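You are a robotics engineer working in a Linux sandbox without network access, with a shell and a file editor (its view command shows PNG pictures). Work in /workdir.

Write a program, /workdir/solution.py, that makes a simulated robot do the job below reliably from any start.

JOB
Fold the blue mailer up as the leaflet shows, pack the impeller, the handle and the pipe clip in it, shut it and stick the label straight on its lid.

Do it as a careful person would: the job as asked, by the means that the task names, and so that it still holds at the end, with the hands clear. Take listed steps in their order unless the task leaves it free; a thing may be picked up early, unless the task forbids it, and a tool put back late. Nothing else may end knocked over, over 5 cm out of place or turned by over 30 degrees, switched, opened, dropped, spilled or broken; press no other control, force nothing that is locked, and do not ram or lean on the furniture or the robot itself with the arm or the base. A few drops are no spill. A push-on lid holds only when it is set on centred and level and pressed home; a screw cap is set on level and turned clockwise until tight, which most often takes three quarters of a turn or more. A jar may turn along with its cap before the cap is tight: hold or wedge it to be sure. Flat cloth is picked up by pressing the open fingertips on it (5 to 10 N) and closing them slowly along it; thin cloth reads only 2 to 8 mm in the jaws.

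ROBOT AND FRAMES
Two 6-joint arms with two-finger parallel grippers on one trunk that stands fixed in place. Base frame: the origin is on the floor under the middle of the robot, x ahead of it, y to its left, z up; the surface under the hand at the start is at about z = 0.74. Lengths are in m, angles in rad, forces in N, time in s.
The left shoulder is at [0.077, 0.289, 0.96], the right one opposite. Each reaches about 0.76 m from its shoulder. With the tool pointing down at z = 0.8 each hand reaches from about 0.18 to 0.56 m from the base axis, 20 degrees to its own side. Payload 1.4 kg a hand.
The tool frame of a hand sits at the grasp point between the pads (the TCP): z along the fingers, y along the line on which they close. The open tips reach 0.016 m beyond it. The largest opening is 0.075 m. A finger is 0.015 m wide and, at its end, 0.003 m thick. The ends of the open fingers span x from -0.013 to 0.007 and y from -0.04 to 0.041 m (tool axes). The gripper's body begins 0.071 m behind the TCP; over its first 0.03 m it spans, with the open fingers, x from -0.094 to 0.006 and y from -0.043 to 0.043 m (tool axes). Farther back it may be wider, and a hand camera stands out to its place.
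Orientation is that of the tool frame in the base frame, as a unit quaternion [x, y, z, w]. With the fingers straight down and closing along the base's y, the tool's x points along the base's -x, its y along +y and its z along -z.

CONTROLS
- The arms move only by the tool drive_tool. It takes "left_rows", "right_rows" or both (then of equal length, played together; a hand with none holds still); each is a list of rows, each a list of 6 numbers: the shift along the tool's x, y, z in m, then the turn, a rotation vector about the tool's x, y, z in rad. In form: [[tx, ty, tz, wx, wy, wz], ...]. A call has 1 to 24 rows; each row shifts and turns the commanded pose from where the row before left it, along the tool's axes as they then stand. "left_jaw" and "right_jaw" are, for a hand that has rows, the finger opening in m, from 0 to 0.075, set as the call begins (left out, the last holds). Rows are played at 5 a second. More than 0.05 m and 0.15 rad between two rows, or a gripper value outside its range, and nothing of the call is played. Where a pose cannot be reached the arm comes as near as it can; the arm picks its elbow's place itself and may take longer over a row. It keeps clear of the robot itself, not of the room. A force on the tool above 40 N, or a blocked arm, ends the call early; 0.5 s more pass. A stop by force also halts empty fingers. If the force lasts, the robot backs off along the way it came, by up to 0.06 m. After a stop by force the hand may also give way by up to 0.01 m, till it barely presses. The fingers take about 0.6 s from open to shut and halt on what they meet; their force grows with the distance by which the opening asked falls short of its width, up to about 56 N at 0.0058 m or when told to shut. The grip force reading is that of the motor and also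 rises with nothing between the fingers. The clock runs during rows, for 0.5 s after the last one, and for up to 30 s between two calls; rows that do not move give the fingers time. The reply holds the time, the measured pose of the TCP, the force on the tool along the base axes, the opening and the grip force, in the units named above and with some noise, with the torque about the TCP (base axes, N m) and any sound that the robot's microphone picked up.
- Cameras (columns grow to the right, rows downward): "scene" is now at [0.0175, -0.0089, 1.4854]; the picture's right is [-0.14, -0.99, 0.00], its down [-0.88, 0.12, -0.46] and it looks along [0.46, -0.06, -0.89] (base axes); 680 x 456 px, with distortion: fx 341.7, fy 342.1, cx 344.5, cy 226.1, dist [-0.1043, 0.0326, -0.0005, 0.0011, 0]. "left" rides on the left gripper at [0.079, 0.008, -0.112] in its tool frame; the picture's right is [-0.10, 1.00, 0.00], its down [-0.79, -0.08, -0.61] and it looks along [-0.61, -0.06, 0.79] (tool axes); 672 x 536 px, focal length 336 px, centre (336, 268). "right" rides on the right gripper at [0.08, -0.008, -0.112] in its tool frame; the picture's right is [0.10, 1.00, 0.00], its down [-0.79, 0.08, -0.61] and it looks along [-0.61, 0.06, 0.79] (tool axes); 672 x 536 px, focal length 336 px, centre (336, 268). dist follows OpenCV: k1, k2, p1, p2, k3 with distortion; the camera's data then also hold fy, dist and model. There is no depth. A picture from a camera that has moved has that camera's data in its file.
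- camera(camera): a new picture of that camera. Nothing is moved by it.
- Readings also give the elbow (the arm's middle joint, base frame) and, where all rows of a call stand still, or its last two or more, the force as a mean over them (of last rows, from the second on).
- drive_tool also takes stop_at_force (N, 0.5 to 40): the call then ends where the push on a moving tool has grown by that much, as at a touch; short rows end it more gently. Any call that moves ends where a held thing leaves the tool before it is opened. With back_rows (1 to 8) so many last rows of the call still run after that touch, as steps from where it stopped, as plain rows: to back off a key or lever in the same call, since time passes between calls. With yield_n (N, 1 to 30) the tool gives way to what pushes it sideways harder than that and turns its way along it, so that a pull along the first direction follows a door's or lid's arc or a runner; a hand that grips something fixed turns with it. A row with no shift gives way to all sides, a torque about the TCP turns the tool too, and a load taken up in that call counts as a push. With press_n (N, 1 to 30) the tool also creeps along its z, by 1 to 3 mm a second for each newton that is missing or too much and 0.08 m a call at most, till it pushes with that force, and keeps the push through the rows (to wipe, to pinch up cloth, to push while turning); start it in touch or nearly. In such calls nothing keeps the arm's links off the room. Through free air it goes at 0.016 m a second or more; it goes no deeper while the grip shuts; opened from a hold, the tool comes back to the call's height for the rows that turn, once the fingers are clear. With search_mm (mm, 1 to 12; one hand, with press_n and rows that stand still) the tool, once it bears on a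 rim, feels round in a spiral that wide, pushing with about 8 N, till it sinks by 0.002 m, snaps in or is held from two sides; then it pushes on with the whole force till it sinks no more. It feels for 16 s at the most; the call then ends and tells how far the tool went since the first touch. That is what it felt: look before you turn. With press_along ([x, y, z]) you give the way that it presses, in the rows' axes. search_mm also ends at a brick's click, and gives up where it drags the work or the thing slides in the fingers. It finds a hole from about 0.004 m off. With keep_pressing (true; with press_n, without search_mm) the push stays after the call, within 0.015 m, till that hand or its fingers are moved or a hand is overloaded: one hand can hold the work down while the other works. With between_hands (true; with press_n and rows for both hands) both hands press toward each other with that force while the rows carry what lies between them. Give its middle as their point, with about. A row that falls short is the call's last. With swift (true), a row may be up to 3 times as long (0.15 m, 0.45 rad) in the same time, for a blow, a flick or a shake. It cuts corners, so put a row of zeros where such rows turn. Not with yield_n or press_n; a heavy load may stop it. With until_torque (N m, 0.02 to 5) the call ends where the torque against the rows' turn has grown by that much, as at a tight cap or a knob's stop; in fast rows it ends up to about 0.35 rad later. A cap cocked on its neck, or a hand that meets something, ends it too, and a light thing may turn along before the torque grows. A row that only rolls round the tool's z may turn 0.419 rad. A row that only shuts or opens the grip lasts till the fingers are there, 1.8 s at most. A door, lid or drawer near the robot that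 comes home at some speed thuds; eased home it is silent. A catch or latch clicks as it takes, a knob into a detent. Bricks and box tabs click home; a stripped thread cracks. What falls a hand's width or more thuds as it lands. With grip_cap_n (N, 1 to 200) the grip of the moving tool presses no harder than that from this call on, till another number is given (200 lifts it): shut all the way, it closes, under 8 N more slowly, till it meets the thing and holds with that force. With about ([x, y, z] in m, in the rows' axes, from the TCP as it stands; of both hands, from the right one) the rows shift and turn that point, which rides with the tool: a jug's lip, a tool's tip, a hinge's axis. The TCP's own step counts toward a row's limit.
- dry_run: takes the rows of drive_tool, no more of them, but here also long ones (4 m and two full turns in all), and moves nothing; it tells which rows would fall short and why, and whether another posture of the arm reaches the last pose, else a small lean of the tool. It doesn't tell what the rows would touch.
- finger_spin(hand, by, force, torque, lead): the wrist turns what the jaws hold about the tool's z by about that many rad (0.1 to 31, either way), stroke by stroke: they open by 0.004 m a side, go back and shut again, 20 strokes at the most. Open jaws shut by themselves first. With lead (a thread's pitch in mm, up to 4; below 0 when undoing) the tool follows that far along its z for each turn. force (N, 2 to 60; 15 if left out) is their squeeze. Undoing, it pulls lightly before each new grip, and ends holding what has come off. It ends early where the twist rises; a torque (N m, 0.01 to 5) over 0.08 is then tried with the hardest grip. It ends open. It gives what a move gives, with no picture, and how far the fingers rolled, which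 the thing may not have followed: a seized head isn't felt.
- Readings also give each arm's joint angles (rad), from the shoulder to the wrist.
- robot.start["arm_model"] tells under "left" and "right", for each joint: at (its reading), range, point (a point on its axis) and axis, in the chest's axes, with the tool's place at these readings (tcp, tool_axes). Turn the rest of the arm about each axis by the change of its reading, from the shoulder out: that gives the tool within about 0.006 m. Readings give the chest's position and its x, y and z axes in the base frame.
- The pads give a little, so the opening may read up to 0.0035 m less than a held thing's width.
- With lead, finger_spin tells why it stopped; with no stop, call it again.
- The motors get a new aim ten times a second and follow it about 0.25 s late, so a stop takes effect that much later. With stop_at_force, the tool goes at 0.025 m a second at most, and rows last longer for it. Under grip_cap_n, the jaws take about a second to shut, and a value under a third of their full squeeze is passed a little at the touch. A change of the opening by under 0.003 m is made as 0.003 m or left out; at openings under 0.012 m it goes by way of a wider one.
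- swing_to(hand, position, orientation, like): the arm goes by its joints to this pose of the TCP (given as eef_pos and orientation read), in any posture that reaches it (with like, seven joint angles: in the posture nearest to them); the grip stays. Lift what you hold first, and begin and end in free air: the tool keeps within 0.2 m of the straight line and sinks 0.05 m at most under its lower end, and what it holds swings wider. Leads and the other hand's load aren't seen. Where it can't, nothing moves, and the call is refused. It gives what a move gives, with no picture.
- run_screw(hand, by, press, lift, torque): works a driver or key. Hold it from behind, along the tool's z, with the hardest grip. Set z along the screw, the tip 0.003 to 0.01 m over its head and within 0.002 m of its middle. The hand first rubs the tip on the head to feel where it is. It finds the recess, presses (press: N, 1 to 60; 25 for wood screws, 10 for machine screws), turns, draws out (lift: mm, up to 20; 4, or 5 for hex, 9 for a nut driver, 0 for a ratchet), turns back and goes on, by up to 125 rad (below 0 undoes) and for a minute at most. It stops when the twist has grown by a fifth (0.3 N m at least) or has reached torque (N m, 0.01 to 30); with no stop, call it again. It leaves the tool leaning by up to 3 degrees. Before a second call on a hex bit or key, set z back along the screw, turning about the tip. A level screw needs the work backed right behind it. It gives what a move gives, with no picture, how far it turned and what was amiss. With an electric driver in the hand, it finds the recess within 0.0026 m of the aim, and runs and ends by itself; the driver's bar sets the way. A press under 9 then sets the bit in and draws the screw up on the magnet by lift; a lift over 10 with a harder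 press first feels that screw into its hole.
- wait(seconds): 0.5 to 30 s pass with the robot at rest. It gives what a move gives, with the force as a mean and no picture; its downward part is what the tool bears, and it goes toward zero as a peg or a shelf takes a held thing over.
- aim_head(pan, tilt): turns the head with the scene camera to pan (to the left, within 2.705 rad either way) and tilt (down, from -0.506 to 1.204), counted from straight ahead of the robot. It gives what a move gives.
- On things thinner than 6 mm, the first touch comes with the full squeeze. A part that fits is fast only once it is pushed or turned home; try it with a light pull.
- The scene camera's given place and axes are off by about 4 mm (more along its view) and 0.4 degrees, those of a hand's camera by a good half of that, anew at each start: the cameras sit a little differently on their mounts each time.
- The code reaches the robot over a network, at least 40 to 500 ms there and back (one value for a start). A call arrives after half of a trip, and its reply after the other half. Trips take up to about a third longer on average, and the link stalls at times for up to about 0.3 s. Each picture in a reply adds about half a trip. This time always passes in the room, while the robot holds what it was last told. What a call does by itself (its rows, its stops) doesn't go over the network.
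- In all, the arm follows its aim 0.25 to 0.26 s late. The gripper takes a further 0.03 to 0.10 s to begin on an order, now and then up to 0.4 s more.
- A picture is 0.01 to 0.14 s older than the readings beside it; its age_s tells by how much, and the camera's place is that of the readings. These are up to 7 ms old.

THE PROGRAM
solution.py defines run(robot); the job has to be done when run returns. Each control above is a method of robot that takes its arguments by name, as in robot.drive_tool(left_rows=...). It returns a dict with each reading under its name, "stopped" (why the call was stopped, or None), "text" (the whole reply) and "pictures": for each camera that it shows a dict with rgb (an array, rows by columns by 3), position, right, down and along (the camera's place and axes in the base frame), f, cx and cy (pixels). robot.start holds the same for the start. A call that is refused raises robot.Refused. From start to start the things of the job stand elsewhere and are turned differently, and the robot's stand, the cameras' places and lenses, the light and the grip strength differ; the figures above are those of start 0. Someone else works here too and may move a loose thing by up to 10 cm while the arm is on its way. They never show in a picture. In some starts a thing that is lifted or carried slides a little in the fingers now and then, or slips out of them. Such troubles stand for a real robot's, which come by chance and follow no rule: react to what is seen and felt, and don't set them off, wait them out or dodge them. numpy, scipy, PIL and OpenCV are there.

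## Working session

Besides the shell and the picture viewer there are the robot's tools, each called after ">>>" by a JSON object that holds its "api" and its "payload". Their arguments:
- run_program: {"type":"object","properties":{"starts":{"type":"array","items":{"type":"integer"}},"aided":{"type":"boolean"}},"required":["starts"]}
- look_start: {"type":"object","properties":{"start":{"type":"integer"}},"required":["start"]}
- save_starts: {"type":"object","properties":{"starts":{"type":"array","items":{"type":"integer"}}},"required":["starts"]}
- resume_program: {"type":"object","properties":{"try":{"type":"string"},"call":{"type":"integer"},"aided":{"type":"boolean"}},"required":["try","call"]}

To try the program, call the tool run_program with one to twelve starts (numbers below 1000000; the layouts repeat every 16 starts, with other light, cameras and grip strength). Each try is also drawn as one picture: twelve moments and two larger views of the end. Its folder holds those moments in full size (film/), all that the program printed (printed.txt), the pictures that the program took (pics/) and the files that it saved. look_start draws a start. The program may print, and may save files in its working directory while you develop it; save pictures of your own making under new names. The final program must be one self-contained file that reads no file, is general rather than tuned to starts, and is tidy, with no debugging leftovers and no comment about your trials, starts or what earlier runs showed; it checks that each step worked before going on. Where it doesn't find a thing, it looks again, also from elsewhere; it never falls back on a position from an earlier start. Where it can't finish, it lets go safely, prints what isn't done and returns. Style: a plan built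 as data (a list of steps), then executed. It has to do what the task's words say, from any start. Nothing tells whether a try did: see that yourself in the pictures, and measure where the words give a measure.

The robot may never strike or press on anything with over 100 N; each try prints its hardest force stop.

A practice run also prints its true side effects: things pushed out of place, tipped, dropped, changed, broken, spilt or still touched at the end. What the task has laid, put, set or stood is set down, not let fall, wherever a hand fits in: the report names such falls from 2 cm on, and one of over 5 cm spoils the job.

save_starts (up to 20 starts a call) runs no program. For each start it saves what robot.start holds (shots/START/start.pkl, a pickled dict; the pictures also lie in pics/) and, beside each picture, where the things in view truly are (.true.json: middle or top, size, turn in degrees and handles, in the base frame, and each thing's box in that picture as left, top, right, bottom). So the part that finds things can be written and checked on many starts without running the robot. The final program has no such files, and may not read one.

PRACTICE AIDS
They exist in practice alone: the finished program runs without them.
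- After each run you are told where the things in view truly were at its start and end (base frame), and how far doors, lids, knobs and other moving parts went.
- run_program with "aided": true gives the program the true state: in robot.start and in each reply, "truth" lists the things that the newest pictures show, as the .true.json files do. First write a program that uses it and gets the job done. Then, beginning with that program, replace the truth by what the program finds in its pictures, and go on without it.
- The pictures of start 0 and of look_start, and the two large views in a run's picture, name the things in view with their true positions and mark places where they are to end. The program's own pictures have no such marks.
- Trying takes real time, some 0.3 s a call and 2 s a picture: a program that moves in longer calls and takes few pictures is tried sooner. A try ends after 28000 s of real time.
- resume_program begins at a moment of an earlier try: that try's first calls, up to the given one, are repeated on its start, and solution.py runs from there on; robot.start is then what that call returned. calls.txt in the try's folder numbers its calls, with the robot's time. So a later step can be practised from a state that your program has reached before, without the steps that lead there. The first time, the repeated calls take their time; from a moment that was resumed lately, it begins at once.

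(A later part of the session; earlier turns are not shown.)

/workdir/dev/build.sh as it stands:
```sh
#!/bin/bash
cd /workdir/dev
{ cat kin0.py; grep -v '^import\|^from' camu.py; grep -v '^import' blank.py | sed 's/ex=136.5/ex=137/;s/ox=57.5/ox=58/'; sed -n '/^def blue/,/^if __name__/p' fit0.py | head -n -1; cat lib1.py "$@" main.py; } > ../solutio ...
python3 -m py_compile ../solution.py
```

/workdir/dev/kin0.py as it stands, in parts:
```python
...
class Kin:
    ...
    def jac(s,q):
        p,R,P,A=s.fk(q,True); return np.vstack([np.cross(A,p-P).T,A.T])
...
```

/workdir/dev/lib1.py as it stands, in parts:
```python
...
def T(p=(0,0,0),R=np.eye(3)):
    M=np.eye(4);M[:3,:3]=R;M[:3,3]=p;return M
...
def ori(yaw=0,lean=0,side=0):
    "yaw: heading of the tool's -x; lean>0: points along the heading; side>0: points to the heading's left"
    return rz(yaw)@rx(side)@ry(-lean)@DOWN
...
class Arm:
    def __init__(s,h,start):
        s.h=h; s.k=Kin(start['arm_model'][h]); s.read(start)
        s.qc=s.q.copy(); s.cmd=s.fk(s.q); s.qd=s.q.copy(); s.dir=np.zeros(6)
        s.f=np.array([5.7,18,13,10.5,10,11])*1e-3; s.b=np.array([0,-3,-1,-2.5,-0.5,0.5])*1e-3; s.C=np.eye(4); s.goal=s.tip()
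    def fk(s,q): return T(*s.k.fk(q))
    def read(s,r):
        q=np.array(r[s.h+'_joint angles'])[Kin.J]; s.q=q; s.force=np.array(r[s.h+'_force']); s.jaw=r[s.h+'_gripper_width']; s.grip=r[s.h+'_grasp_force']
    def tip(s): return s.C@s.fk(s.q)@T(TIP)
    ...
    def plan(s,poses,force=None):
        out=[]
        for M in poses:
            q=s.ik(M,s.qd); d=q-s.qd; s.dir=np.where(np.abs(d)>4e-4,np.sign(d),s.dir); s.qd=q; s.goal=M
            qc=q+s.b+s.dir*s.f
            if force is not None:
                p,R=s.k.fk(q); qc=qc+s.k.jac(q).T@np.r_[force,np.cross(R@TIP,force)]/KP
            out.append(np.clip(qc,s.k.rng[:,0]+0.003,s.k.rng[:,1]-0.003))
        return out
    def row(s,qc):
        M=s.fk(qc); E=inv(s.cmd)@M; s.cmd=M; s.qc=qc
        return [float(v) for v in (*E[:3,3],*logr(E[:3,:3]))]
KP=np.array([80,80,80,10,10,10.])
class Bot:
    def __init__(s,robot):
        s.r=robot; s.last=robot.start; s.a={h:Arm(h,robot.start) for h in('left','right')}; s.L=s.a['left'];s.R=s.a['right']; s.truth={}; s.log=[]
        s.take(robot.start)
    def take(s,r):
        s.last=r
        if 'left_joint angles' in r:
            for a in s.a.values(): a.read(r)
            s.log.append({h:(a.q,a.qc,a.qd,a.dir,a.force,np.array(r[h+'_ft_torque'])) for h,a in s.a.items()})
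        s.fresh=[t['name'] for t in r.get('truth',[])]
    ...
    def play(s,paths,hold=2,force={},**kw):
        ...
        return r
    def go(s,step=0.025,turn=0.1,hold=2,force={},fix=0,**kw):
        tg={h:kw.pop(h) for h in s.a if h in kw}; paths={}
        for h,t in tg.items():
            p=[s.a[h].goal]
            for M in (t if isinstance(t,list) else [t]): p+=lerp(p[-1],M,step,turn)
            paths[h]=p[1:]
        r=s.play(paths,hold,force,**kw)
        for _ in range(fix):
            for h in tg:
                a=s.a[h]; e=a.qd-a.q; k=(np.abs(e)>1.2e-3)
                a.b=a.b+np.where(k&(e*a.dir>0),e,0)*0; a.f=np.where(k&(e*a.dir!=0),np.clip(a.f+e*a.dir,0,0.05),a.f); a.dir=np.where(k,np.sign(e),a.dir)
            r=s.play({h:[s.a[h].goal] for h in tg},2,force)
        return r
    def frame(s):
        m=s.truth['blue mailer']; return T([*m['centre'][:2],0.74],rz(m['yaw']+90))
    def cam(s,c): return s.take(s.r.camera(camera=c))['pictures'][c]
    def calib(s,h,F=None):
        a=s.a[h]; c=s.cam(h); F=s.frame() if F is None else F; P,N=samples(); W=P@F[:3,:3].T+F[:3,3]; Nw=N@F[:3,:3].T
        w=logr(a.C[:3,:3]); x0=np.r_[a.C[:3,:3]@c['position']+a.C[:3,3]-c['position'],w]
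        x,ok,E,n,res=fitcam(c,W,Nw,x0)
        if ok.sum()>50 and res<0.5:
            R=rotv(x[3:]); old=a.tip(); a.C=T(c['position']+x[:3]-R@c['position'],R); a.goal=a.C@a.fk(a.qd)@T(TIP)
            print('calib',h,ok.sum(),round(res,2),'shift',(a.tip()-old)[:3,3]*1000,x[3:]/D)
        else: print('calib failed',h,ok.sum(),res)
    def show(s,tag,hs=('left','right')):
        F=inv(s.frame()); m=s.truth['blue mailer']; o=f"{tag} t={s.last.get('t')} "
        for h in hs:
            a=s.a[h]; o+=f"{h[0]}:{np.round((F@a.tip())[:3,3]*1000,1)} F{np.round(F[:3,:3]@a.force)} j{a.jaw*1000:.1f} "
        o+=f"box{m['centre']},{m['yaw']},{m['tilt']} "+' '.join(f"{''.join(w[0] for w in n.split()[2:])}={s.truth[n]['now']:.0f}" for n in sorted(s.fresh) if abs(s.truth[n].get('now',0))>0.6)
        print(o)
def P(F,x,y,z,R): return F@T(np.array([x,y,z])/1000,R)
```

>>> {"api": "run_program", "payload": {"starts": [0], "aided": true}}

```text
start 0: the program ran to its end; ended at 79 s after 48 calls; force stops 0; side effects: wp mailer is still touched; picture: runs/009_start0/film.png
truly, at the start (base frame, m): blue mailer middle [0.395, -0.12, 0.741], turned -68.0 degrees; impeller middle [0.401, 0.254, 0.748], turned -122.0 degrees; blue mailer inside top [0.399, -0.118, 0.743], turned -68.0 degrees; handle middle [0.273, 0.15, 0.748], turned -152.0 degrees; pipe clip middle [0.431, 0.106, 0.748], turned 1.0 degrees; label middle [0.517, -0.489, 0.815], turned -67.0 degrees; blue mailer left inner wall middle [0.321, 0.062, 0.741], turned to 0.0 degrees (shut 90.0, open 0.0); blue mailer right front ear middle [0.354, -0.256, 0.741], turned to -0.0 degrees (shut 90.0, open 0.0); blue mailer front wall middle [0.312, -0.154, 0.741], turned to 0.0 degrees (shut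 90.0, open 0.0); blue mailer left wall top middle [0.335, 0.028, 0.741], turned to 0.0 degrees (shut 90.0, open 0.0); blue mailer right outer wall middle [0.441, -0.233, 0.741], turned to -0.0 degrees (shut 90.0, open 0.0); blue mailer left outer wall middle [0.349, -0.006, 0.741], turned to -0.0 degrees (shut 90.0, open 0.0); blue mailer right wall top middle [0.455, -0.268, 0.741], turned to 0.0 degrees (shut 90.0, open 0.0); blue mailer left back ear middle [0.436, 0.016, 0.741], turned to 0.0 degrees (shut 90.0, open 0.0); blue mailer right inner wall middle [0.469, -0.302, 0.741], turned to 0.0 degrees (shut 90.0, open 0.0); blue mailer left front ear middle [0.271, -0.052, 0.741], turned to -0.0 degrees (shut 90.0, open 0.0)
truly, at the end (base frame, m): blue mailer middle [0.395, -0.12, 0.741], turned -68.0 degrees; blue mailer inside top [0.399, -0.118, 0.743], turned -68.0 degrees; handle middle [0.273, 0.15, 0.748], turned -152.0 degrees; pipe clip middle [0.431, 0.106, 0.748], turned 1.0 degrees; label middle [0.517, -0.489, 0.815], turned -67.0 degrees; blue mailer left outer wall middle [0.349, -0.006, 0.741], turned to 0.0 degrees (shut 90.0, open 0.0); blue mailer left wall top middle [0.335, 0.028, 0.741], turned to -0.0 degrees (shut 90.0, open 0.0); blue mailer left front ear middle [0.271, -0.052, 0.741], turned to 0.0 degrees (shut 90.0, open 0.0); blue mailer left back ear middle [0.436, 0.016, 0.741], turned to 0.0 degrees (shut 90.0, open 0.0); blue mailer front wall middle [0.312, -0.154, 0.741], turned to 0.0 degrees (shut 90.0, open 0.0); blue mailer back wall middle [0.479, -0.086, 0.741], turned to 0.0 degrees (shut 90.0, open 0.0); blue mailer right front ear middle [0.355, -0.255, 0.742], turned to -0.0 degrees (shut 90.0, open 0.0); blue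 mailer left inner wall middle [0.321, 0.062, 0.741], turned to -0.0 degrees (shut 90.0, open 0.0); blue mailer left lid wing middle [0.523, 0.043, 0.741], turned to 0.0 degrees (shut 90.0, open 0.0); blue mailer right outer wall middle [0.442, -0.233, 0.741], turned to -0.0 degrees (shut 90.0, open 0.0); blue mailer lid middle [0.562, -0.052, 0.741], turned to -0.0 degrees (shut 90.0, open 0.0)
truly, parts that move: blue mailer left inner wall turns from 90 (shut) to 0 (open) degrees: 0 at the start, 0 to 0 on the way, -0 at the end; blue mailer right front ear turns from 90 (shut) to 0 (open) degrees: -0 at the start, -0 to -0 on the way, -0 at the end; blue mailer front wall turns from 90 (shut) to 0 (open) degrees: 0 at the start, 0 to 0 on the way, 0 at the end; blue mailer left wall top turns from 90 (shut) to 0 (open) degrees: 0 at the start, 0 to 0 on the way, -0 at the end; blue mailer right outer wall turns from 90 (shut) to 0 (open) degrees: -0 at the start, -0 to -0 on the way, -0 at the end; blue mailer left outer wall turns from 90 (shut) to 0 (open) degrees: -0 at the start, -0 to -0 on the way, 0 at the end; blue mailer right wall top turns from 90 (shut) to 0 (open) degrees: 0 at the start, 0 to 0 on the way, 0 at the end; blue mailer left back ear turns from 90 (shut) to 0 (open) degrees: 0 at the start, 0 to 0 on the way, 0 at the end
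0.07 rad)']
r push 12 t=30.1 r:[-91.2 -62.    6.2] F[-10.  -2.   1.] j49.3 box[0.395, -0.12, 0.741],-68.0,0 
r up3 t=32.7 r:[-91.9 -62.    6.9] F[-6. -0. -4.] j49.7 box[0.395, -0.12, 0.741],-68.0,0 
r up5 t=34.7 r:[-92.1 -62.3   7.3] F[-4. -0. -5.] j49.7 box[0.395, -0.12, 0.741],-68.0,0 
r up7 t=36.6 r:[-92.4 -62.9   7.3] F[-4. -1. -6.] j49.7 box[0.395, -0.12, 0.741],-68.0,0 
r up10 t=39.4 r:[-92.7 -62.8  10.3] F[-3. -0. -5.] j49.7 box[0.395, -0.12, 0.741],-68.0,0 
r up14 t=41.8 r:[-93.  -62.6  14.5] F[-3. -1. -4.] j49.7 box[0.395, -0.12, 0.741],-68.0,0 
r up20 t=44.4 r:[-93.7 -62.8  19.4] F[-3.  0. -5.] j49.7 box[0.395, -0.12, 0.741],-68.0,0 
off t=46.9 l:[-1.1 68.1  0.1] F[-1.  2. 22.] j59.2 r:[-150.7  -61.5   38.5] F[ 2.  1. -1.] j50.0 box[0.395, -0.12, 0.741],-68.0,0 
right unreachable [ 0.3172 -0.2292  0.7905] q=[ 0.3395  0.1648  2.4859  0.4489  1.4629 -2.0595] e=0.018795348192138798
  !! None ['right hand out of reach, approached as far as the arm can: row 7 (row 7: joint 6 at its end (1 is at the shoulder); short by 0.003 m and 0.017 rad)']
calib right 126 0.26 shift [ 0.1811  3.244  -0.4262] [-1.6583  1.4625 -1.8184]
[22.6577 -0.     10.5655]
r near t=54.9 r:[-168.9 -102.     7.3] F[1. 1. 0.] j50.0 box[0.395, -0.12, 0.741],-68.0,0 
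r down t=57.0 r:[-167.2 -103.9    6.3] F[-1.  1.  9.] j50.0 box[0.395, -0.12, 0.741],-68.0,0 
r push 4 t=59.2 r:[-164.8 -102.6    6.2] F[-7. -2. 17.] j50.0 box[0.395, -0.12, 0.741],-68.0,0 
  !! None ['right hand out of reach, approached as far as the arm can: row 1 (row 1: joint 6 at its end (1 is at the shoulder); short by 0.034 m and 0.122 rad)']
r push 8 t=60.4 r:[-164.9 -102.6    6.2] F[-8. -2. 18.] j50.0 box[0.395, -0.12, 0.741],-68.0,0 
r push 12 t=61.9 r:[-163.6 -102.8    6.2] F[-13.  -1.  21.] j50.4 box[0.395, -0.12, 0.741],-68.0,0 
r up3 t=64.5 r:[-117.5 -115.1   30.6] F[-0. -1. -2.] j50.0 box[0.395, -0.12, 0.741],-68.0,0 
r up5 t=66.4 r:[-118.  -114.    30.8] F[ 0. -0. -3.] j50.0 box[0.395, -0.12, 0.741],-68.0,0 
r up7 t=68.4 r:[-119.7 -112.5   31.1] F[-0. -0. -2.] j50.0 box[0.395, -0.12, 0.741],-68.0,0 
r up10 t=71.2 r:[-117.9 -112.7   35.3] F[-1. -1. -3.] j50.0 box[0.395, -0.12, 0.741],-68.0,0 
r up14 t=73.5 r:[-118.1 -112.5   38.6] F[-0. -1. -2.] j50.0 box[0.395, -0.12, 0.741],-68.0,0 
r up20 t=76.3 r:[-116.4 -112.8   44.9] F[-0.  0. -3.] j50.0 box[0.395, -0.12, 0.741],-68.0,0 
off t=78.8 l:[-1.2 67.8  0.5] F[-1.  0. 24.] j59.5 r:[-184.2  -88.    51.2] F[ 2. -2. -1.] j50.0 box[0.395, -0.12, 0.741],-68.0,0
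```

```bash
cd /workdir/runs/009_start0; head -14 printed.txt | cut -c1-220; cd pics; ls *_right.png | tr '\n' ' '; python3 - <<'E'
import cv2,glob,numpy as np
fs=sorted(glob.glob('*_right.png'))[2:5]
g=np.hstack([cv2.resize(cv2.imread(f)[::-1,::-1][220:380,200:360],None,fx=2.8,fy=2.8,interpolation=cv2.INTER_CUBIC) for f in fs]); cv2.imwrite('/tmp/a.png',g)
E
```

```text
calib left 192 0.24 shift [ 4.4722  5.6289 -5.0916] [ 0.5555  1.2879 -0.4389]
calib left 116 0.11 shift [-0.2126 -1.6903  0.0672] [ 0.4268  1.1253 -0.6126]
l press t=13.7 l:[ 1.  63.4  6.7] F[0. 0. 3.] j59.8 box[0.395, -0.12, 0.741],-68.0,0 
l press t=15.8 l:[-1.2 68.   0.5] F[-1.  3. 23.] j59.8 box[0.395, -0.12, 0.741],-68.0,0 
calib right 93 0.14 shift [-0.3449 -3.5301 -3.5432] [-1.9016 -0.3081 -2.1144]
[24.9049 -0.      2.1789]
r near t=22.9 r:[-101.1  -59.6   11. ] F[ 2. -1. -2.] j50.0 box[0.395, -0.12, 0.741],-68.0,0 
r down t=25.1 r:[-100.6  -59.8    4.3] F[-0. -1.  2.] j50.0 box[0.395, -0.12, 0.741],-68.0,0 
r push 4 t=27.5 r:[-94.4 -60.5   5. ] F[-9. -2.  3.] j49.3 box[0.395, -0.12, 0.741],-68.0,0 
  !! None ['right hand out of reach, approached as far as the arm can: row 2 (row 2: the arm would meet the other arm; short by 0.02 m and 0.07 rad)']
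r push 8 t=28.8 r:[-92.1 -61.8   5.9] F[-9. -2.  1.] j49.3 box[0.395, -0.12, 0.741],-68.0,0 
  !! None ['right hand out of reach, approached as far as the arm can: row 1 (row 1: the arm would meet the other arm; short by 0.02 m and 0.07 rad)']
r push 12 t=30.1 r:[-91.2 -62.    6.2] F[-10.  -2.   1.] j49.3 box[0.395, -0.12, 0.741],-68.0,0 
r up3 t=32.7 r:[-91.9 -62.    6.9] F[-6. -0. -4.] j49.7 box[0.395, -0.12, 0.741],-68.0,0 
000_right.png 014_right.png 019_right.png 024_right.png 029_right.png 034_right.png 039_right.png 044_right.png 049_right.png 054_right.png 060_right.png 
```

View /tmp/a.png

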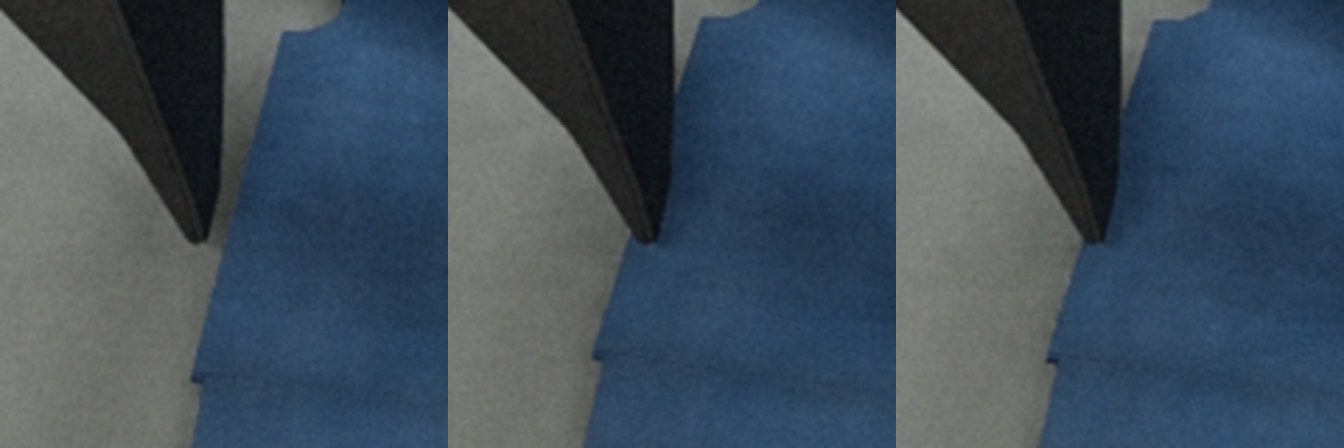

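```bash
cd /workdir/dev; cat > e7.py <<'E'
def job(b):
    F=b.frame()
    RL=ori(-70,25); RR=ori(0,5,5)
    b.go(left=P(F,0,0,50,RL),right=P(F,0,-210,60,RR),left_jaw=0.05,right_jaw=0.05,fix=1)
    b.calib('left')
    b.go(left=P(F,0,0,10,RL),fix=1); b.go(left=P(F,0,0,3,RL),step=0.002)
    b.go(left=P(F,0,0,2,RL),force={'left':[0,0,-15]}); b.show('l press',['left'])
    fy=RR[:,1]*np.sign(RR[1,1])*25; print(fy)
    def pose(y,z): return P(F,fy[0],y+fy[1],z+fy[2],RR)
    y0=-232; Y=F[:3,1]
    b.calib('right'); b.go(right=pose(y0,12),fix=1); b.calib('right'); b.go(right=pose(y0,8),fix=1); b.show('r near',['right'])
    b.go(right=pose(y0,0),step=0.002); b.show('r down',['right']); b.cam('right')
    for f in(3,6):
        b.go(right=pose(y0+3,-1),force={'right':Y*f}); b.show(f'r push {f}',['right'])
    b.cam('right')
    for z in(1,3,5,7,10,14,20):
        b.go(right=pose(y0+3,z),step=0.001,force={'right':Y*6}); b.show(f'r up{z}',['right'])
        if z in(5,10,20): b.cam('right')
    if b.truth['blue mailer right inner wall']['centre'][2]<0.745: return
    for a in(15,30,45,60,75,90):
        b.go(right=pose(-88-135*np.cos(a*D),135*np.sin(a*D)),step=0.005,force={'right':Y*2}); b.show(f'r arc{a}',['right']); b.cam('right')
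    b.go(right=pose(-200,130)); b.cam('right'); b.show('off')
E
./build.sh e7.py
```

```text
(no output)
```

>>> {"api": "run_program", "payload": {"starts": [0], "aided": true}}

```text
start 0: the program ran to its end; ended at 45 s after 28 calls; force stops 0; side effects: wp mailer is still touched; picture: runs/010_start0/film.png
truly, at the start (base frame, m): blue mailer middle [0.395, -0.12, 0.741], turned -68.0 degrees; impeller middle [0.401, 0.254, 0.748], turned -122.0 degrees; blue mailer inside top [0.399, -0.118, 0.743], turned -68.0 degrees; handle middle [0.273, 0.15, 0.748], turned -152.0 degrees; pipe clip middle [0.431, 0.106, 0.748], turned 1.0 degrees; label middle [0.517, -0.489, 0.815], turned -67.0 degrees; blue mailer left inner wall middle [0.321, 0.062, 0.741], turned to 0.0 degrees (shut 90.0, open 0.0); blue mailer right front ear middle [0.354, -0.256, 0.741], turned to -0.0 degrees (shut 90.0, open 0.0); blue mailer front wall middle [0.312, -0.154, 0.741], turned to 0.0 degrees (shut 90.0, open 0.0); blue mailer left wall top middle [0.335, 0.028, 0.741], turned to 0.0 degrees (shut 90.0, open 0.0); blue mailer right outer wall middle [0.441, -0.233, 0.741], turned to -0.0 degrees (shut 90.0, open 0.0); blue mailer left outer wall middle [0.349, -0.006, 0.741], turned to -0.0 degrees (shut 90.0, open 0.0); blue mailer right wall top middle [0.455, -0.268, 0.741], turned to 0.0 degrees (shut 90.0, open 0.0); blue mailer left back ear middle [0.436, 0.016, 0.741], turned to 0.0 degrees (shut 90.0, open 0.0); blue mailer right inner wall middle [0.469, -0.302, 0.741], turned to 0.0 degrees (shut 90.0, open 0.0); blue mailer left front ear middle [0.271, -0.052, 0.741], turned to -0.0 degrees (shut 90.0, open 0.0)
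truly, at the end (base frame, m): blue mailer middle [0.395, -0.12, 0.741], turned -68.0 degrees; blue mailer inside top [0.399, -0.118, 0.743], turned -68.0 degrees; handle middle [0.273, 0.15, 0.748], turned -152.0 degrees; label middle [0.517, -0.489, 0.815], turned -67.0 degrees; blue mailer right wall top middle [0.455, -0.268, 0.741], turned to -0.0 degrees (shut 90.0, open 0.0); blue mailer right inner wall middle [0.469, -0.302, 0.741], turned to -0.0 degrees (shut 90.0, open 0.0); blue mailer right outer wall middle [0.441, -0.233, 0.741], turned to 0.0 degrees (shut 90.0, open 0.0); blue mailer front wall middle [0.312, -0.154, 0.741], turned to 0.0 degrees (shut 90.0, open 0.0); blue mailer back wall middle [0.479, -0.086, 0.741], turned to -0.0 degrees (shut 90.0, open 0.0); blue mailer right front ear middle [0.354, -0.256, 0.741], turned to 0.0 degrees (shut 90.0, open 0.0); blue mailer left outer wall middle [0.349, -0.007, 0.741], turned to 0.0 degrees (shut 90.0, open 0.0); blue mailer right back ear middle [0.519, -0.188, 0.741], turned to 0.0 degrees (shut 90.0, open 0.0); blue mailer left front ear middle [0.271, -0.052, 0.741], turned to 0.0 degrees (shut 90.0, open 0.0); blue mailer left back ear middle [0.436, 0.016, 0.741], turned to 0.0 degrees (shut 90.0, open 0.0); blue mailer left wall top middle [0.335, 0.028, 0.741], turned to -0.0 degrees (shut 90.0, open 0.0); blue mailer lid middle [0.561, -0.052, 0.741], turned to -0.0 degrees (shut 90.0, open 0.0)
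truly, parts that move: blue mailer left inner wall turns from 90 (shut) to 0 (open) degrees: 0 at the start, 0 to 0 on the way, 0 at the end; blue mailer right front ear turns from 90 (shut) to 0 (open) degrees: -0 at the start, -0 to -0 on the way, 0 at the end; blue mailer front wall turns from 90 (shut) to 0 (open) degrees: 0 at the start, 0 to 0 on the way, 0 at the end; blue mailer left wall top turns from 90 (shut) to 0 (open) degrees: 0 at the start, 0 to 0 on the way, -0 at the end; blue mailer right outer wall turns from 90 (shut) to 0 (open) degrees: -0 at the start, -0 to -0 on the way, 0 at the end; blue mailer left outer wall turns from 90 (shut) to 0 (open) degrees: -0 at the start, -0 to -0 on the way, 0 at the end; blue mailer right wall top turns from 90 (shut) to 0 (open) degrees: 0 at the start, 0 to 0 on the way, -0 at the end; blue mailer left back ear turns from 90 (shut) to 0 (open) degrees: 0 at the start, 0 to 0 on the way, 0 at the end
calib left 153 0.14 shift [ 4.6061  7.9337 -6.2673] [ 0.5649  1.1916 -0.5681]
l press t=13.3 l:[-2.5  0.3  2.3] F[ 1. -1. 19.] j50.0 box[0.395, -0.12, 0.741],-68.0,0 
[ 0.     24.9049  2.1789]
calib right 107 0.37 shift [ 1.1593  2.214  -2.6119] [-1.4339  1.2273 -1.8128]
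calib right 110 0.39 shift [-0.2969  1.0107 -0.7723] [-1.4853  1.3467 -1.7891]
r near t=21.2 r:[  -2.  -204.     7.1] F[ 1.  0. -2.] j50.0 box[0.395, -0.12, 0.741],-68.0,0 
r down t=23.6 r:[  -0.9 -204.9    5.2] F[-3.  2.  1.] j50.0 box[0.395, -0.12, 0.741],-68.0,0 
r push 3 t=25.8 r:[   3.  -187.8    6.7] F[ 0. -1.  1.] j50.0 box[0.395, -0.12, 0.741],-68.0,0 
r push 6 t=27.4 r:[   0.9 -170.6    7.7] F[ 2. -2. -0.] j50.0 box[0.395, -0.12, 0.741],-68.0,0 
r up1 t=30.0 r:[   0.2 -170.2    7.8] F[ 1. -1. -0.] j50.0 box[0.395, -0.12, 0.741],-68.0,0 
r up3 t=32.0 r:[  -1.1 -168.8    8.1] F[ 1. -1. -1.] j50.0 box[0.395, -0.12, 0.741],-68.0,0 
r up5 t=33.9 r:[  -3.4 -167.7    8.1] F[ 1. -0. -0.] j50.0 box[0.395, -0.12, 0.741],-68.0,0 
r up7 t=36.5 r:[  -5.3 -167.7    8.5] F[ 2. -1. -1.] j50.0 box[0.395, -0.12, 0.741],-68.0,0 
r up10 t=38.7 r:[  -6.  -166.5   10. ] F[ 2. -2. -2.] j50.0 box[0.395, -0.12, 0.741],-68.0,0 
r up14 t=41.6 r:[  -8.5 -165.3   10.6] F[ 1. -1. -1.] j50.0 box[0.395, -0.12, 0.741],-68.0,0 
r up20 t=44.2 r:[ -11.5 -163.8   14.2] F[ 1. -1. -3.] j50.0 box[0.395, -0.12, 0.741],-68.0,0
```

```bash
cd /workdir/dev; python3 - <<'E'
s=open('lib1.py').read()
s=s.replace("s.f=np.array([5.7,18,13,10.5,10,11])*1e-3; s.b=np.array([0,-3,-1,-2.5,-0.5,0.5])*1e-3;","s.up=UP.copy(); s.dn=DN.copy();")
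s=s.replace("qc=q+s.b+s.dir*s.f","qc=q+np.where(s.dir>0,s.up,np.where(s.dir<0,s.dn,(s.up+s.dn)/2))")
s=s.replace("KP=np.array([80,80,80,10,10,10.])","KP=np.array([80,80,80,10,10,10.]); UP=np.array([5.7,15,12,8,9.5,11.5])*1e-3; DN=np.array([-5.7,-21,-14,-13,-10.5,-10.5])*1e-3")
s=s.replace("s.k.rng[:,0]+0.003,s.k.rng[:,1]-0.003","s.k.rng[:,0]+0.02,s.k.rng[:,1]-0.02")
i=s.index("        r=s.play(paths,hold,force,**kw)\n"); j=s.index("    def frame(s):")
s=s[:i]+'''        q0={h:s.a[h].q for h in tg}
        r=s.play(paths,hold,force,**kw)
        for it in range(fix):
            todo=[h for h in tg if s.a[h].learn(q0[h])>tol]; q0={h:s.a[h].q for h in tg}
            if s.verbose: print('   fix',it,*[(np.round((s.a[h].tip()-s.a[h].goal)[:3,3]*1000,1),np.round((s.a[h].qd-s.a[h].q)*1000).astype(int),s.a[h].dir.astype(int)) for h in tg])
            if not todo: break
            for h in todo:
                a=s.a[h]; e=a.qd-a.q; a.dir=np.where(np.abs(e)*LEVER>0.0004,np.sign(e),a.dir)
            r=s.play({h:[s.a[h].goal] for h in todo},1,force)
        return r
'''+s[j:]
s=s.replace("fix=0,**kw","fix=0,tol=0.0009,**kw").replace("class Bot:\n","LEVER=np.array([.35,.4,.4,.24,.18,.05])\nclass Bot:\n    verbose=False\n")
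s=s.replace("    def row(s,qc):",'''    def learn(s,q0):
        e=s.qc-s.q; short=(s.qd-s.q)*s.dir>0; moved=(s.q-q0)*s.dir>0.0015; k=short|moved
        s.up=np.where(k&(s.dir>0),np.clip(e,UP-0.012,UP+0.015),s.up); s.dn=np.where(k&(s.dir<0),np.clip(e,DN-0.015,DN+0.012),s.dn)
        return np.linalg.norm((s.tip()-s.goal)[:3,3])
    def row(s,qc):''')
s=s.replace("q=np.array(r[s.h+'_joint angles'])[Kin.J]; s.q=q;","q=np.array(r[s.h+'_joint angles'])[Kin.J]; J=s.k.jac(q)[:3]; s.q=q+J.T@np.linalg.solve(J@J.T+0.03*np.eye(3),r[s.h+'_eef_pos']-s.k.fk(q)[0]);")
open('lib1.py','w').write(s)
E
cat > e8.py <<'E'
def job(b):
    F=b.frame(); b.verbose=True
    RR=ori(0,5,5)
    for p in [(0,-210,60),(0,-207,22),(0,-207,18),(0,-207,14),(0,-204,14),(0,-200,14),(0,-200,16),(0,-200,20),(5,-200,20),(-60,-100,40),(-60,-100,20),(-57,-100,20)]:
        print(p); b.go(right=P(F,*p,RR),fix=4)
E
./build.sh e8.py
```

```text
(no output)
```

>>> {"api": "run_program", "payload": {"starts": [0], "aided": true}}

```text
start 0: the program ran to its end; ended at 54 s after 36 calls; force stops 0; side effects: none; picture: runs/011_start0/film.png
truly, at the start (base frame, m): blue mailer middle [0.395, -0.12, 0.741], turned -68.0 degrees; impeller middle [0.401, 0.254, 0.748], turned -122.0 degrees; blue mailer inside top [0.399, -0.118, 0.743], turned -68.0 degrees; handle middle [0.273, 0.15, 0.748], turned -152.0 degrees; pipe clip middle [0.431, 0.106, 0.748], turned 1.0 degrees; label middle [0.517, -0.489, 0.815], turned -67.0 degrees; blue mailer left inner wall middle [0.321, 0.062, 0.741], turned to 0.0 degrees (shut 90.0, open 0.0); blue mailer right front ear middle [0.354, -0.256, 0.741], turned to -0.0 degrees (shut 90.0, open 0.0); blue mailer front wall middle [0.312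, -0.154, 0.741], turned to 0.0 degrees (shut 90.0, open 0.0); blue mailer left wall top middle [0.335, 0.028, 0.741], turned to 0.0 degrees (shut 90.0, open 0.0); blue mailer right outer wall middle [0.441, -0.233, 0.741], turned to -0.0 degrees (shut 90.0, open 0.0); blue mailer left outer wall middle [0.349, -0.006, 0.741], turned to -0.0 degrees (shut 90.0, open 0.0); blue mailer right wall top middle [0.455, -0.268, 0.741], turned to 0.0 degrees (shut 90.0, open 0.0); blue mailer left back ear middle [0.436, 0.016, 0.741], turned to 0.0 degrees (shut 90.0, open 0.0); blue mailer right inner wall middle [0.469, -0.302, 0.741], turned to 0.0 degrees (shut 90.0, open 0.0); blue mailer left front ear middle [0.271, -0.052, 0.741], turned to -0.0 degrees (shut 90.0, open 0.0)
truly, at the end (base frame, m): blue mailer middle [0.395, -0.12, 0.741], turned -68.0 degrees; impeller middle [0.401, 0.254, 0.748], turned -122.0 degrees; blue mailer inside top [0.399, -0.118, 0.743], turned -68.0 degrees; handle middle [0.273, 0.15, 0.748], turned -152.0 degrees; pipe clip middle [0.431, 0.106, 0.748], turned 1.0 degrees; label middle [0.517, -0.489, 0.815], turned -67.0 degrees; blue mailer right front ear middle [0.354, -0.256, 0.741], turned to -0.0 degrees (shut 90.0, open 0.0); blue mailer right outer wall middle [0.441, -0.233, 0.741], turned to -0.0 degrees (shut 90.0, open 0.0); blue mailer right wall top middle [0.455, -0.268, 0.741], turned to 0.0 degrees (shut 90.0, open 0.0); blue mailer front wall middle [0.312, -0.154, 0.741], turned to 0.0 degrees (shut 90.0, open 0.0); blue mailer right inner wall middle [0.469, -0.302, 0.741], turned to 0.0 degrees (shut 90.0, open 0.0); blue mailer right back ear middle [0.519, -0.188, 0.741], turned to 0.0 degrees (shut 90.0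, open 0.0); blue mailer back wall middle [0.479, -0.086, 0.741], turned to -0.0 degrees (shut 90.0, open 0.0); blue mailer left inner wall middle [0.321, 0.062, 0.741], turned to 0.0 degrees (shut 90.0, open 0.0); blue mailer left front ear middle [0.271, -0.052, 0.741], turned to -0.0 degrees (shut 90.0, open 0.0); blue mailer left wall top middle [0.335, 0.028, 0.741], turned to 0.0 degrees (shut 90.0, open 0.0)
truly, parts that move: blue mailer left inner wall turns from 90 (shut) to 0 (open) degrees: 0 at the start, 0 to 0 on the way, 0 at the end; blue mailer right front ear turns from 90 (shut) to 0 (open) degrees: -0 at the start, -0 to -0 on the way, -0 at the end; blue mailer front wall turns from 90 (shut) to 0 (open) degrees: 0 at the start, 0 to 0 on the way, 0 at the end; blue mailer left wall top turns from 90 (shut) to 0 (open) degrees: 0 at the start, 0 to 0 on the way, 0 at the end; blue mailer right outer wall turns from 90 (shut) to 0 (open) degrees: -0 at the start, -0 to -0 on the way, -0 at the end; blue mailer left outer wall turns from 90 (shut) to 0 (open) degrees: -0 at the start, -0 to -0 on the way, -0 at the end; blue mailer right wall top turns from 90 (shut) to 0 (open) degrees: 0 at the start, 0 to 0 on the way, 0 at the end; blue mailer left back ear turns from 90 (shut) to 0 (open) degrees: 0 at the start, 0 to 0 on the way, 0 at the end
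 array([ 1,  1,  1, -1,  1,  1]))
   fix 1 (array([ 0.7, -1.4,  0.8]), array([ 3,  1,  1,  0, -1, -3]), array([-1, -1,  1, -1,  1,  1]))
   fix 2 (array([ 0.5,  0.4, -0.4]), array([-1, -1,  1,  2, -2, -3]), array([ 1,  1,  1, -1,  1,  1]))
(0, -204, 14)
   fix 0 (array([-1.1, -0.7, -1.5]), array([ 1, -3, -1,  0, -1,  3]), array([ 1, -1,  1, -1,  1,  1]))
   fix 1 (array([ 0.7, -0.3, -0.2]), array([ 1, -2,  4, -1, -1, -2]), array([ 1, -1, -1, -1,  1,  1]))
(0, -200, 14)
   fix 0 (array([ 0.6,  0.2, -0.4]), array([-1, -2,  3,  0, -1,  3]), array([ 1, -1,  1, -1,  1,  1]))
(0, -200, 16)
   fix 0 (array([0.5, 0.4, 1.5]), array([-1,  3,  1, -2, -1, -2]), array([ 1, -1, -1,  1,  1,  1]))
   fix 1 (array([0.1, 0.3, 0.4]), array([-2,  1,  1,  0, -3, -4]), array([ 1,  1, -1, -1,  1,  1]))
(0, -200, 20)
   fix 0 (array([-1.1,  0.4, -1.8]), array([-1, -5,  0,  0, -1, -4]), array([ 1, -1, -1,  1,  1,  1]))
   fix 1 (array([-0.1,  0.5,  0.2]), array([-2, -1,  2, -3, -3, -4]), array([ 1, -1, -1,  1,  1,  1]))
(5, -200, 20)
   fix 0 (array([-0.5, -1.1, -1. ]), array([ 2,  1, -5,  6,  0,  0]), array([ 1,  1, -1,  1,  1,  1]))
   fix 1 (array([-0.2, -0.4, -0.2]), array([ 1,  0, -1,  1,  0,  0]), array([ 1,  1, -1,  1,  1,  1]))
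(-60, -100, 40)
   fix 0 (array([1.1, 2.8, 2.4]), array([-6, 10, -3,  4,  4,  3]), array([ 1, -1,  1, -1,  1,  1]))
   fix 1 (array([-2. ,  1. , -2.3]), array([-3, -6, -2,  1,  2,  1]), array([-1,  1, -1,  1,  1,  1]))
   fix 2 (array([-1.1,  0.2, -1. ]), array([-2, -3,  0, -1, -3, -2]), array([-1, -1, -1,  1,  1,  1]))
   fix 3 (array([0.6, 0.6, 1.5]), array([ 0,  5,  0, -1,  1, -3]), array([-1, -1, -1,  1, -1,  1]))
(-60, -100, 20)
   fix 0 (array([-2.3,  0.1, -0.2]), array([ 0, -2,  1, -9,  1, -3]), array([-1,  1,  1, -1, -1,  1]))
   fix 1 (array([0.7, 0.6, 0.2]), array([-1,  0,  2,  0,  0, -3]), array([-1, -1,  1, -1, -1,  1]))
   fix 2 (array([0.7, 0.6, 0.2]), array([-1,  0,  2,  0,  0, -3]), array([-1, -1,  1, -1, -1,  1]))
   fix 3 (array([-0.3,  0.2, -0.6]), array([-1,  0, -3,  4, -1, -3]), array([-1, -1,  1, -1, -1,  1]))
(-57, -100, 20)
   fix 0 (array([2.1, 1.4, 2.4]), array([-2,  6,  3, -1,  2, -2]), array([ 1,  1, -1,  1, -1,  1]))
   fix 1 (array([-0. , -0.9, -0.6]), array([ 4, -4,  3, -2,  1, -2]), array([-1,  1,  1,  1, -1,  1]))
   fix 2 (array([-2.1, -0.1, -1.4]), array([ 0, -1, -7,  4,  1, -2]), array([ 1, -1,  1, -1, -1,  1]))
   fix 3 (array([-1.1,  0.3, -0.6]), array([-1,  0, -4,  2,  0, -4]), array([ 1, -1, -1,  1, -1,  1]))
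```

```bash
cd /workdir/dev; cat > e7.py <<'E'
def job(b):
    F=b.frame()
    RL=ori(-70,25); RR=ori(0,2,0)
    b.go(left=P(F,0,0,50,RL),right=P(F,0,-210,60,RR),left_jaw=0.05,right_jaw=0.05,fix=1)
    b.calib('left')
    b.go(left=P(F,0,0,10,RL),fix=1); b.go(left=P(F,0,0,3,RL),step=0.002)
    b.go(left=P(F,0,0,2,RL),force={'left':[0,0,-15]}); b.show('l press',['left'])
    Y=F[:3,1]; Z=F[:3,2]
    b.calib('right')
    for RR in (ori(0,2,8),ori(0,-15,20)):
        fy=RR[:,1]*np.sign(RR[1,1])*25; print(fy)
        def pose(y,z): return P(F,fy[0],y+fy[1],z+fy[2],RR)
        y0=-231
        b.go(right=pose(y0,15),fix=3); b.calib('right'); b.go(right=pose(y0,8),fix=3); b.show('r near',['right'])
        b.go(right=pose(y0,-1),step=0.002,force={'right':-Z*2}); b.show('r down',['right']); b.cam('right')
        for f in(3,6):
            b.go(right=pose(y0+3,-1),force={'right':Y*f-Z*2}); b.show(f'r push {f}',['right'])
        b.cam('right')
        for z in(-1,1,3,5,7,10,14,20):
            b.go(right=pose(y0+3,z),step=0.001,force={'right':Y*6}); b.show(f'r up{z}',['right'])
            if z in(5,20): b.cam('right')
        if b.truth['blue mailer right inner wall']['centre'][2]>0.745: break
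        b.go(right=pose(y0,30))
    else: return
    for a in(15,30,45,60,75,90):
        b.go(right=pose(-88-135*np.cos(a*D),135*np.sin(a*D)),step=0.005,force={'right':Y*2}); b.show(f'r arc{a}',['right']); b.cam('right')
    b.go(right=pose(-200,130)); b.cam('right'); b.show('off')
E
./build.sh e7.py
```

```text
(no output)
```

>>> {"api": "run_program", "payload": {"starts": [0], "aided": true}}

```text
start 0: the program ran to its end; ended at 70 s after 43 calls; force stops 0; side effects: wp mailer is still touched; picture: runs/012_start0/film.png
truly, at the start (base frame, m): blue mailer middle [0.395, -0.12, 0.741], turned -68.0 degrees; impeller middle [0.401, 0.254, 0.748], turned -122.0 degrees; blue mailer inside top [0.399, -0.118, 0.743], turned -68.0 degrees; handle middle [0.273, 0.15, 0.748], turned -152.0 degrees; pipe clip middle [0.431, 0.106, 0.748], turned 1.0 degrees; label middle [0.517, -0.489, 0.815], turned -67.0 degrees; blue mailer left inner wall middle [0.321, 0.062, 0.741], turned to 0.0 degrees (shut 90.0, open 0.0); blue mailer right front ear middle [0.354, -0.256, 0.741], turned to -0.0 degrees (shut 90.0, open 0.0); blue mailer front wall middle [0.312, -0.154, 0.741], turned to 0.0 degrees (shut 90.0, open 0.0); blue mailer left wall top middle [0.335, 0.028, 0.741], turned to 0.0 degrees (shut 90.0, open 0.0); blue mailer right outer wall middle [0.441, -0.233, 0.741], turned to -0.0 degrees (shut 90.0, open 0.0); blue mailer left outer wall middle [0.349, -0.006, 0.741], turned to -0.0 degrees (shut 90.0, open 0.0); blue mailer right wall top middle [0.455, -0.268, 0.741], turned to 0.0 degrees (shut 90.0, open 0.0); blue mailer left back ear middle [0.436, 0.016, 0.741], turned to 0.0 degrees (shut 90.0, open 0.0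); blue mailer right inner wall middle [0.469, -0.302, 0.741], turned to 0.0 degrees (shut 90.0, open 0.0); blue mailer left front ear middle [0.271, -0.052, 0.741], turned to -0.0 degrees (shut 90.0, open 0.0)
truly, at the end (base frame, m): blue mailer middle [0.395, -0.12, 0.741], turned -68.0 degrees; blue mailer inside top [0.399, -0.118, 0.743], turned -68.0 degrees; handle middle [0.273, 0.15, 0.748], turned -152.0 degrees; label middle [0.517, -0.489, 0.815], turned -67.0 degrees; blue mailer front wall middle [0.312, -0.154, 0.741], turned to 0.0 degrees (shut 90.0, open 0.0); blue mailer back wall middle [0.479, -0.086, 0.741], turned to 0.0 degrees (shut 90.0, open 0.0); blue mailer left outer wall middle [0.349, -0.006, 0.742], turned to 0.0 degrees (shut 90.0, open 0.0); blue mailer right outer wall middle [0.441, -0.233, 0.742], turned to 0.8 degrees (shut 90.0, open 0.0); blue mailer left front ear middle [0.271, -0.052, 0.742], turned to 0.0 degrees (shut 90.0, open 0.0); blue mailer left back ear middle [0.436, 0.016, 0.742], turned to 0.0 degrees (shut 90.0, open 0.0); blue mailer right front ear middle [0.354, -0.256, 0.741], turned to 0.0 degrees (shut 90.0, open 0.0); blue mailer right back ear middle [0.519, -0.188, 0.741], turned to 0.0 degrees (shut 90.0, open 0.0); blue mailer right inner wall middle [0.469, -0.302, 0.742], turned to -0.8 degrees (shut 90.0, open 0.0); blue mailer right wall top middle [0.455, -0.268, 0.742], turned to -0.7 degrees (shut 90.0, open 0.0); blue mailer left wall top middle [0.335, 0.028, 0.742], turned to -0.0 degrees (shut 90.0, open 0.0); blue mailer lid middle [0.561, -0.052, 0.741], turned to -0.0 degrees (shut 90.0, open 0.0)
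truly, parts that move: blue mailer left inner wall turns from 90 (shut) to 0 (open) degrees: 0 at the start, 0 to 0 on the way, 0 at the end; blue mailer right front ear turns from 90 (shut) to 0 (open) degrees: -0 at the start, -0 to -0 on the way, 0 at the end; blue mailer front wall turns from 90 (shut) to 0 (open) degrees: 0 at the start, 0 to 0 on the way, 0 at the end; blue mailer left wall top turns from 90 (shut) to 0 (open) degrees: 0 at the start, 0 to 0 on the way, -0 at the end; blue mailer right outer wall turns from 90 (shut) to 0 (open) degrees: -0 at the start, -0 to 9.2 on the way, 0.8 at the end; blue mailer left outer wall turns from 90 (shut) to 0 (open) degrees: -0 at the start, -0 to -0 on the way, 0 at the end; blue mailer right wall top turns from 90 (shut) to 0 (open) degrees: 0 at the start, -0.7 to 6.7 on the way, -0.7 at the end; blue mailer left back ear turns from 90 (shut) to 0 (open) degrees: 0 at the start, 0 to 0 on the way, 0 at the end
0.741],-68.0,0 
calib right 111 0.32 shift [ 0.975   1.9147 -2.3379] [-1.4913  0.6695 -1.8549]
[ 0.     24.7567  3.4793]
calib right 111 0.32 shift [-0.3487  0.5919 -1.1149] [-1.6874  1.2368 -1.8663]
r near t=22.1 r:[  -0.1 -206.1   10.8] F[ 1. -0.  1.] j50.0 box[0.395, -0.12, 0.741],-68.0,0 
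r down t=24.4 r:[  -2.7 -205.7   -0.5] F[-3.  1.  3.] j50.0 box[0.395, -0.12, 0.741],-68.0,0 
r push 3 t=26.6 r:[  -2.1 -200.2    0.7] F[ 0. -5. -1.] j50.0 box[0.395, -0.12, 0.741],-68.0,0 
r push 6 t=28.2 r:[  -2.  -198.9    0.8] F[ 3. -7. -0.] j50.4 box[0.395, -0.12, 0.741],-68.0,0 
r up-1 t=30.4 r:[  -1.9 -198.8    1.1] F[ 0. -6. -1.] j50.4 box[0.395, -0.12, 0.741],-68.0,0 
r up1 t=32.3 r:[  -1.7 -198.9    4.1] F[-1. -6. -2.] j50.4 box[0.395, -0.12, 0.741],-68.0,0 row=1
r up3 t=34.3 r:[  -1.5 -198.8    5.6] F[ 1. -7. -2.] j50.4 box[0.395, -0.12, 0.741],-68.0,0 row=2
r up5 t=36.3 r:[  -1.6 -198.8    7.8] F[ 1. -5. -3.] j50.4 box[0.395, -0.12, 0.741],-68.0,0 riw=1 row=2 rwt=1
r up7 t=38.9 r:[  -1.5 -198.6   10. ] F[ 0. -6. -2.] j50.4 box[0.395, -0.12, 0.741],-68.0,0 riw=1 row=2 rwt=2
r up10 t=41.0 r:[  -1.3 -198.3   12.6] F[ 1. -6. -2.] j50.4 box[0.395, -0.12, 0.741],-68.0,0 riw=2 row=2 rwt=2
r up14 t=43.4 r:[  -1.4 -197.9   16.9] F[ 1. -5. -1.] j50.4 box[0.395, -0.12, 0.741],-68.0,0 riw=4 row=3 rwt=4
r up20 t=46.1 r:[  -1.  -196.6   23.6] F[ 0. -5. -2.] j50.4 box[0.395, -0.12, 0.741],-68.0,0 riw=5 row=4 rwt=6
r arc15 t=48.9 r:[  -0.5 -193.8   38.7] F[ 5. -6. -1.] j50.0 box[0.395, -0.12, 0.741],-68.0,0 riw=6 row=9 rwt=7
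r arc30 t=52.5 r:[   0.1 -170.3   72.7] F[ 0. -1. -2.] j50.0 box[0.395, -0.12, 0.741],-68.0,0 riw=-1 row=1 rwt=-1
r arc45 t=56.1 r:[  -2.2 -147.9   99. ] F[ 4. -2. -1.] j50.0 box[0.395, -0.12, 0.741],-68.0,0 riw=-1 row=1 rwt=-1
r arc60 t=59.8 r:[  -1.5 -119.8  121.1] F[ 4. -2. -0.] j50.0 box[0.395, -0.12, 0.741],-68.0,0 riw=-1 row=1 rwt=-1
r arc75 t=63.4 r:[ -0.4 -89.8 134.7] F[ 6. -4. -1.] j50.0 box[0.395, -0.12, 0.741],-68.0,0 row=1 rwt=-1
  !! None ['right hand out of reach, approached as far as the arm can: row 7 (row 7: the arm would meet the other arm; short by 0.004 m and 0.0 rad)', 'the left forearm leant on something, up to 8 N']
r arc90 t=66.4 r:[  2.1 -92.5 137.8] F[  5. -11.   1.] j49.3 box[0.395, -0.12, 0.741],-68.0,0 row=1 rwt=-1
  !! None ['the left forearm leant on something, up to 8 N']
off t=None l:[-3.2  0.7  2. ] F[-0.  1. 20.] j50.0 r:[   0.7 -181.4  132. ] F[-5.  3. -0.] j50.0 box[0.395, -0.12, 0.741],-68.0,0 riw=-1 row=1 rwt=-1
```

```bash
cd /workdir/dev; cat > e9.py <<'E'
def job(b):
    F=b.frame()
    RL=ori(-80,35); Y=F[:3,1]; Z=F[:3,2]
    b.go(left=P(F,0,70,50,RL),right=P(F,0,-220,60,ori(0,2,8)),left_jaw=0.05,right_jaw=0.0,fix=1)
    b.calib('left')
    b.go(left=P(F,0,70,10,RL),fix=1); b.go(left=P(F,0,70,3,RL),step=0.002)
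    b.go(left=P(F,0,70,2,RL),force={'left':[0,0,-15]}); b.show('l press',['left'])
    b.calib('right')
    def pose(y,z,s=0): return P(F,0,y,z,ori(0,2,s))
    y0=-235
    b.go(right=pose(y0,15),fix=3); b.calib('right'); b.go(right=pose(y0,8),fix=3); b.show('r near',['right'])
    b.go(right=pose(y0,-1),step=0.002,force={'right':-Z*2}); b.show('r down',['right'])
    b.go(right=pose(y0+3,-1),force={'right':Y*5-Z*2}); b.show(f'r push',['right'])
    b.go(right=pose(y0+3,10),step=0.002,force={'right':Y*5}); b.show(f'r up',['right'])
    b.go(right=pose(y0+4,25,50),step=0.002,turn=0.05,force={'right':Y*4}); b.show(f'r tilt',['right']); b.cam('right')
    b.go(right=pose(y0+50,20,55),step=0.004); b.show(f'r under',['right']); b.cam('right')
    b.go(right=pose(-140,20,55),step=0.004); b.show(f'r under',['right']); b.cam('right')
    for A in(60,90,110,130):
        b.go(right=[pose(-88-50*np.cos(a*D)-5*np.sin(a*D),50*np.sin(a*D),55) for a in range(30,A+1,10)],step=0.006); b.show(f'r arc{A}',['right']); b.cam('right')
        b.go(right=[pose(-88-50*np.cos(a*D)-5*np.sin(a*D),50*np.sin(a*D),55) for a in range(A,19,-10)],step=0.01); b.show(f'r back',['right'])
        b.take(b.r.wait(seconds=10)); b.show('wait',[])
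    b.cam('right');b.cam('left')
E
./build.sh e9.py
```

```text
(no output)
```

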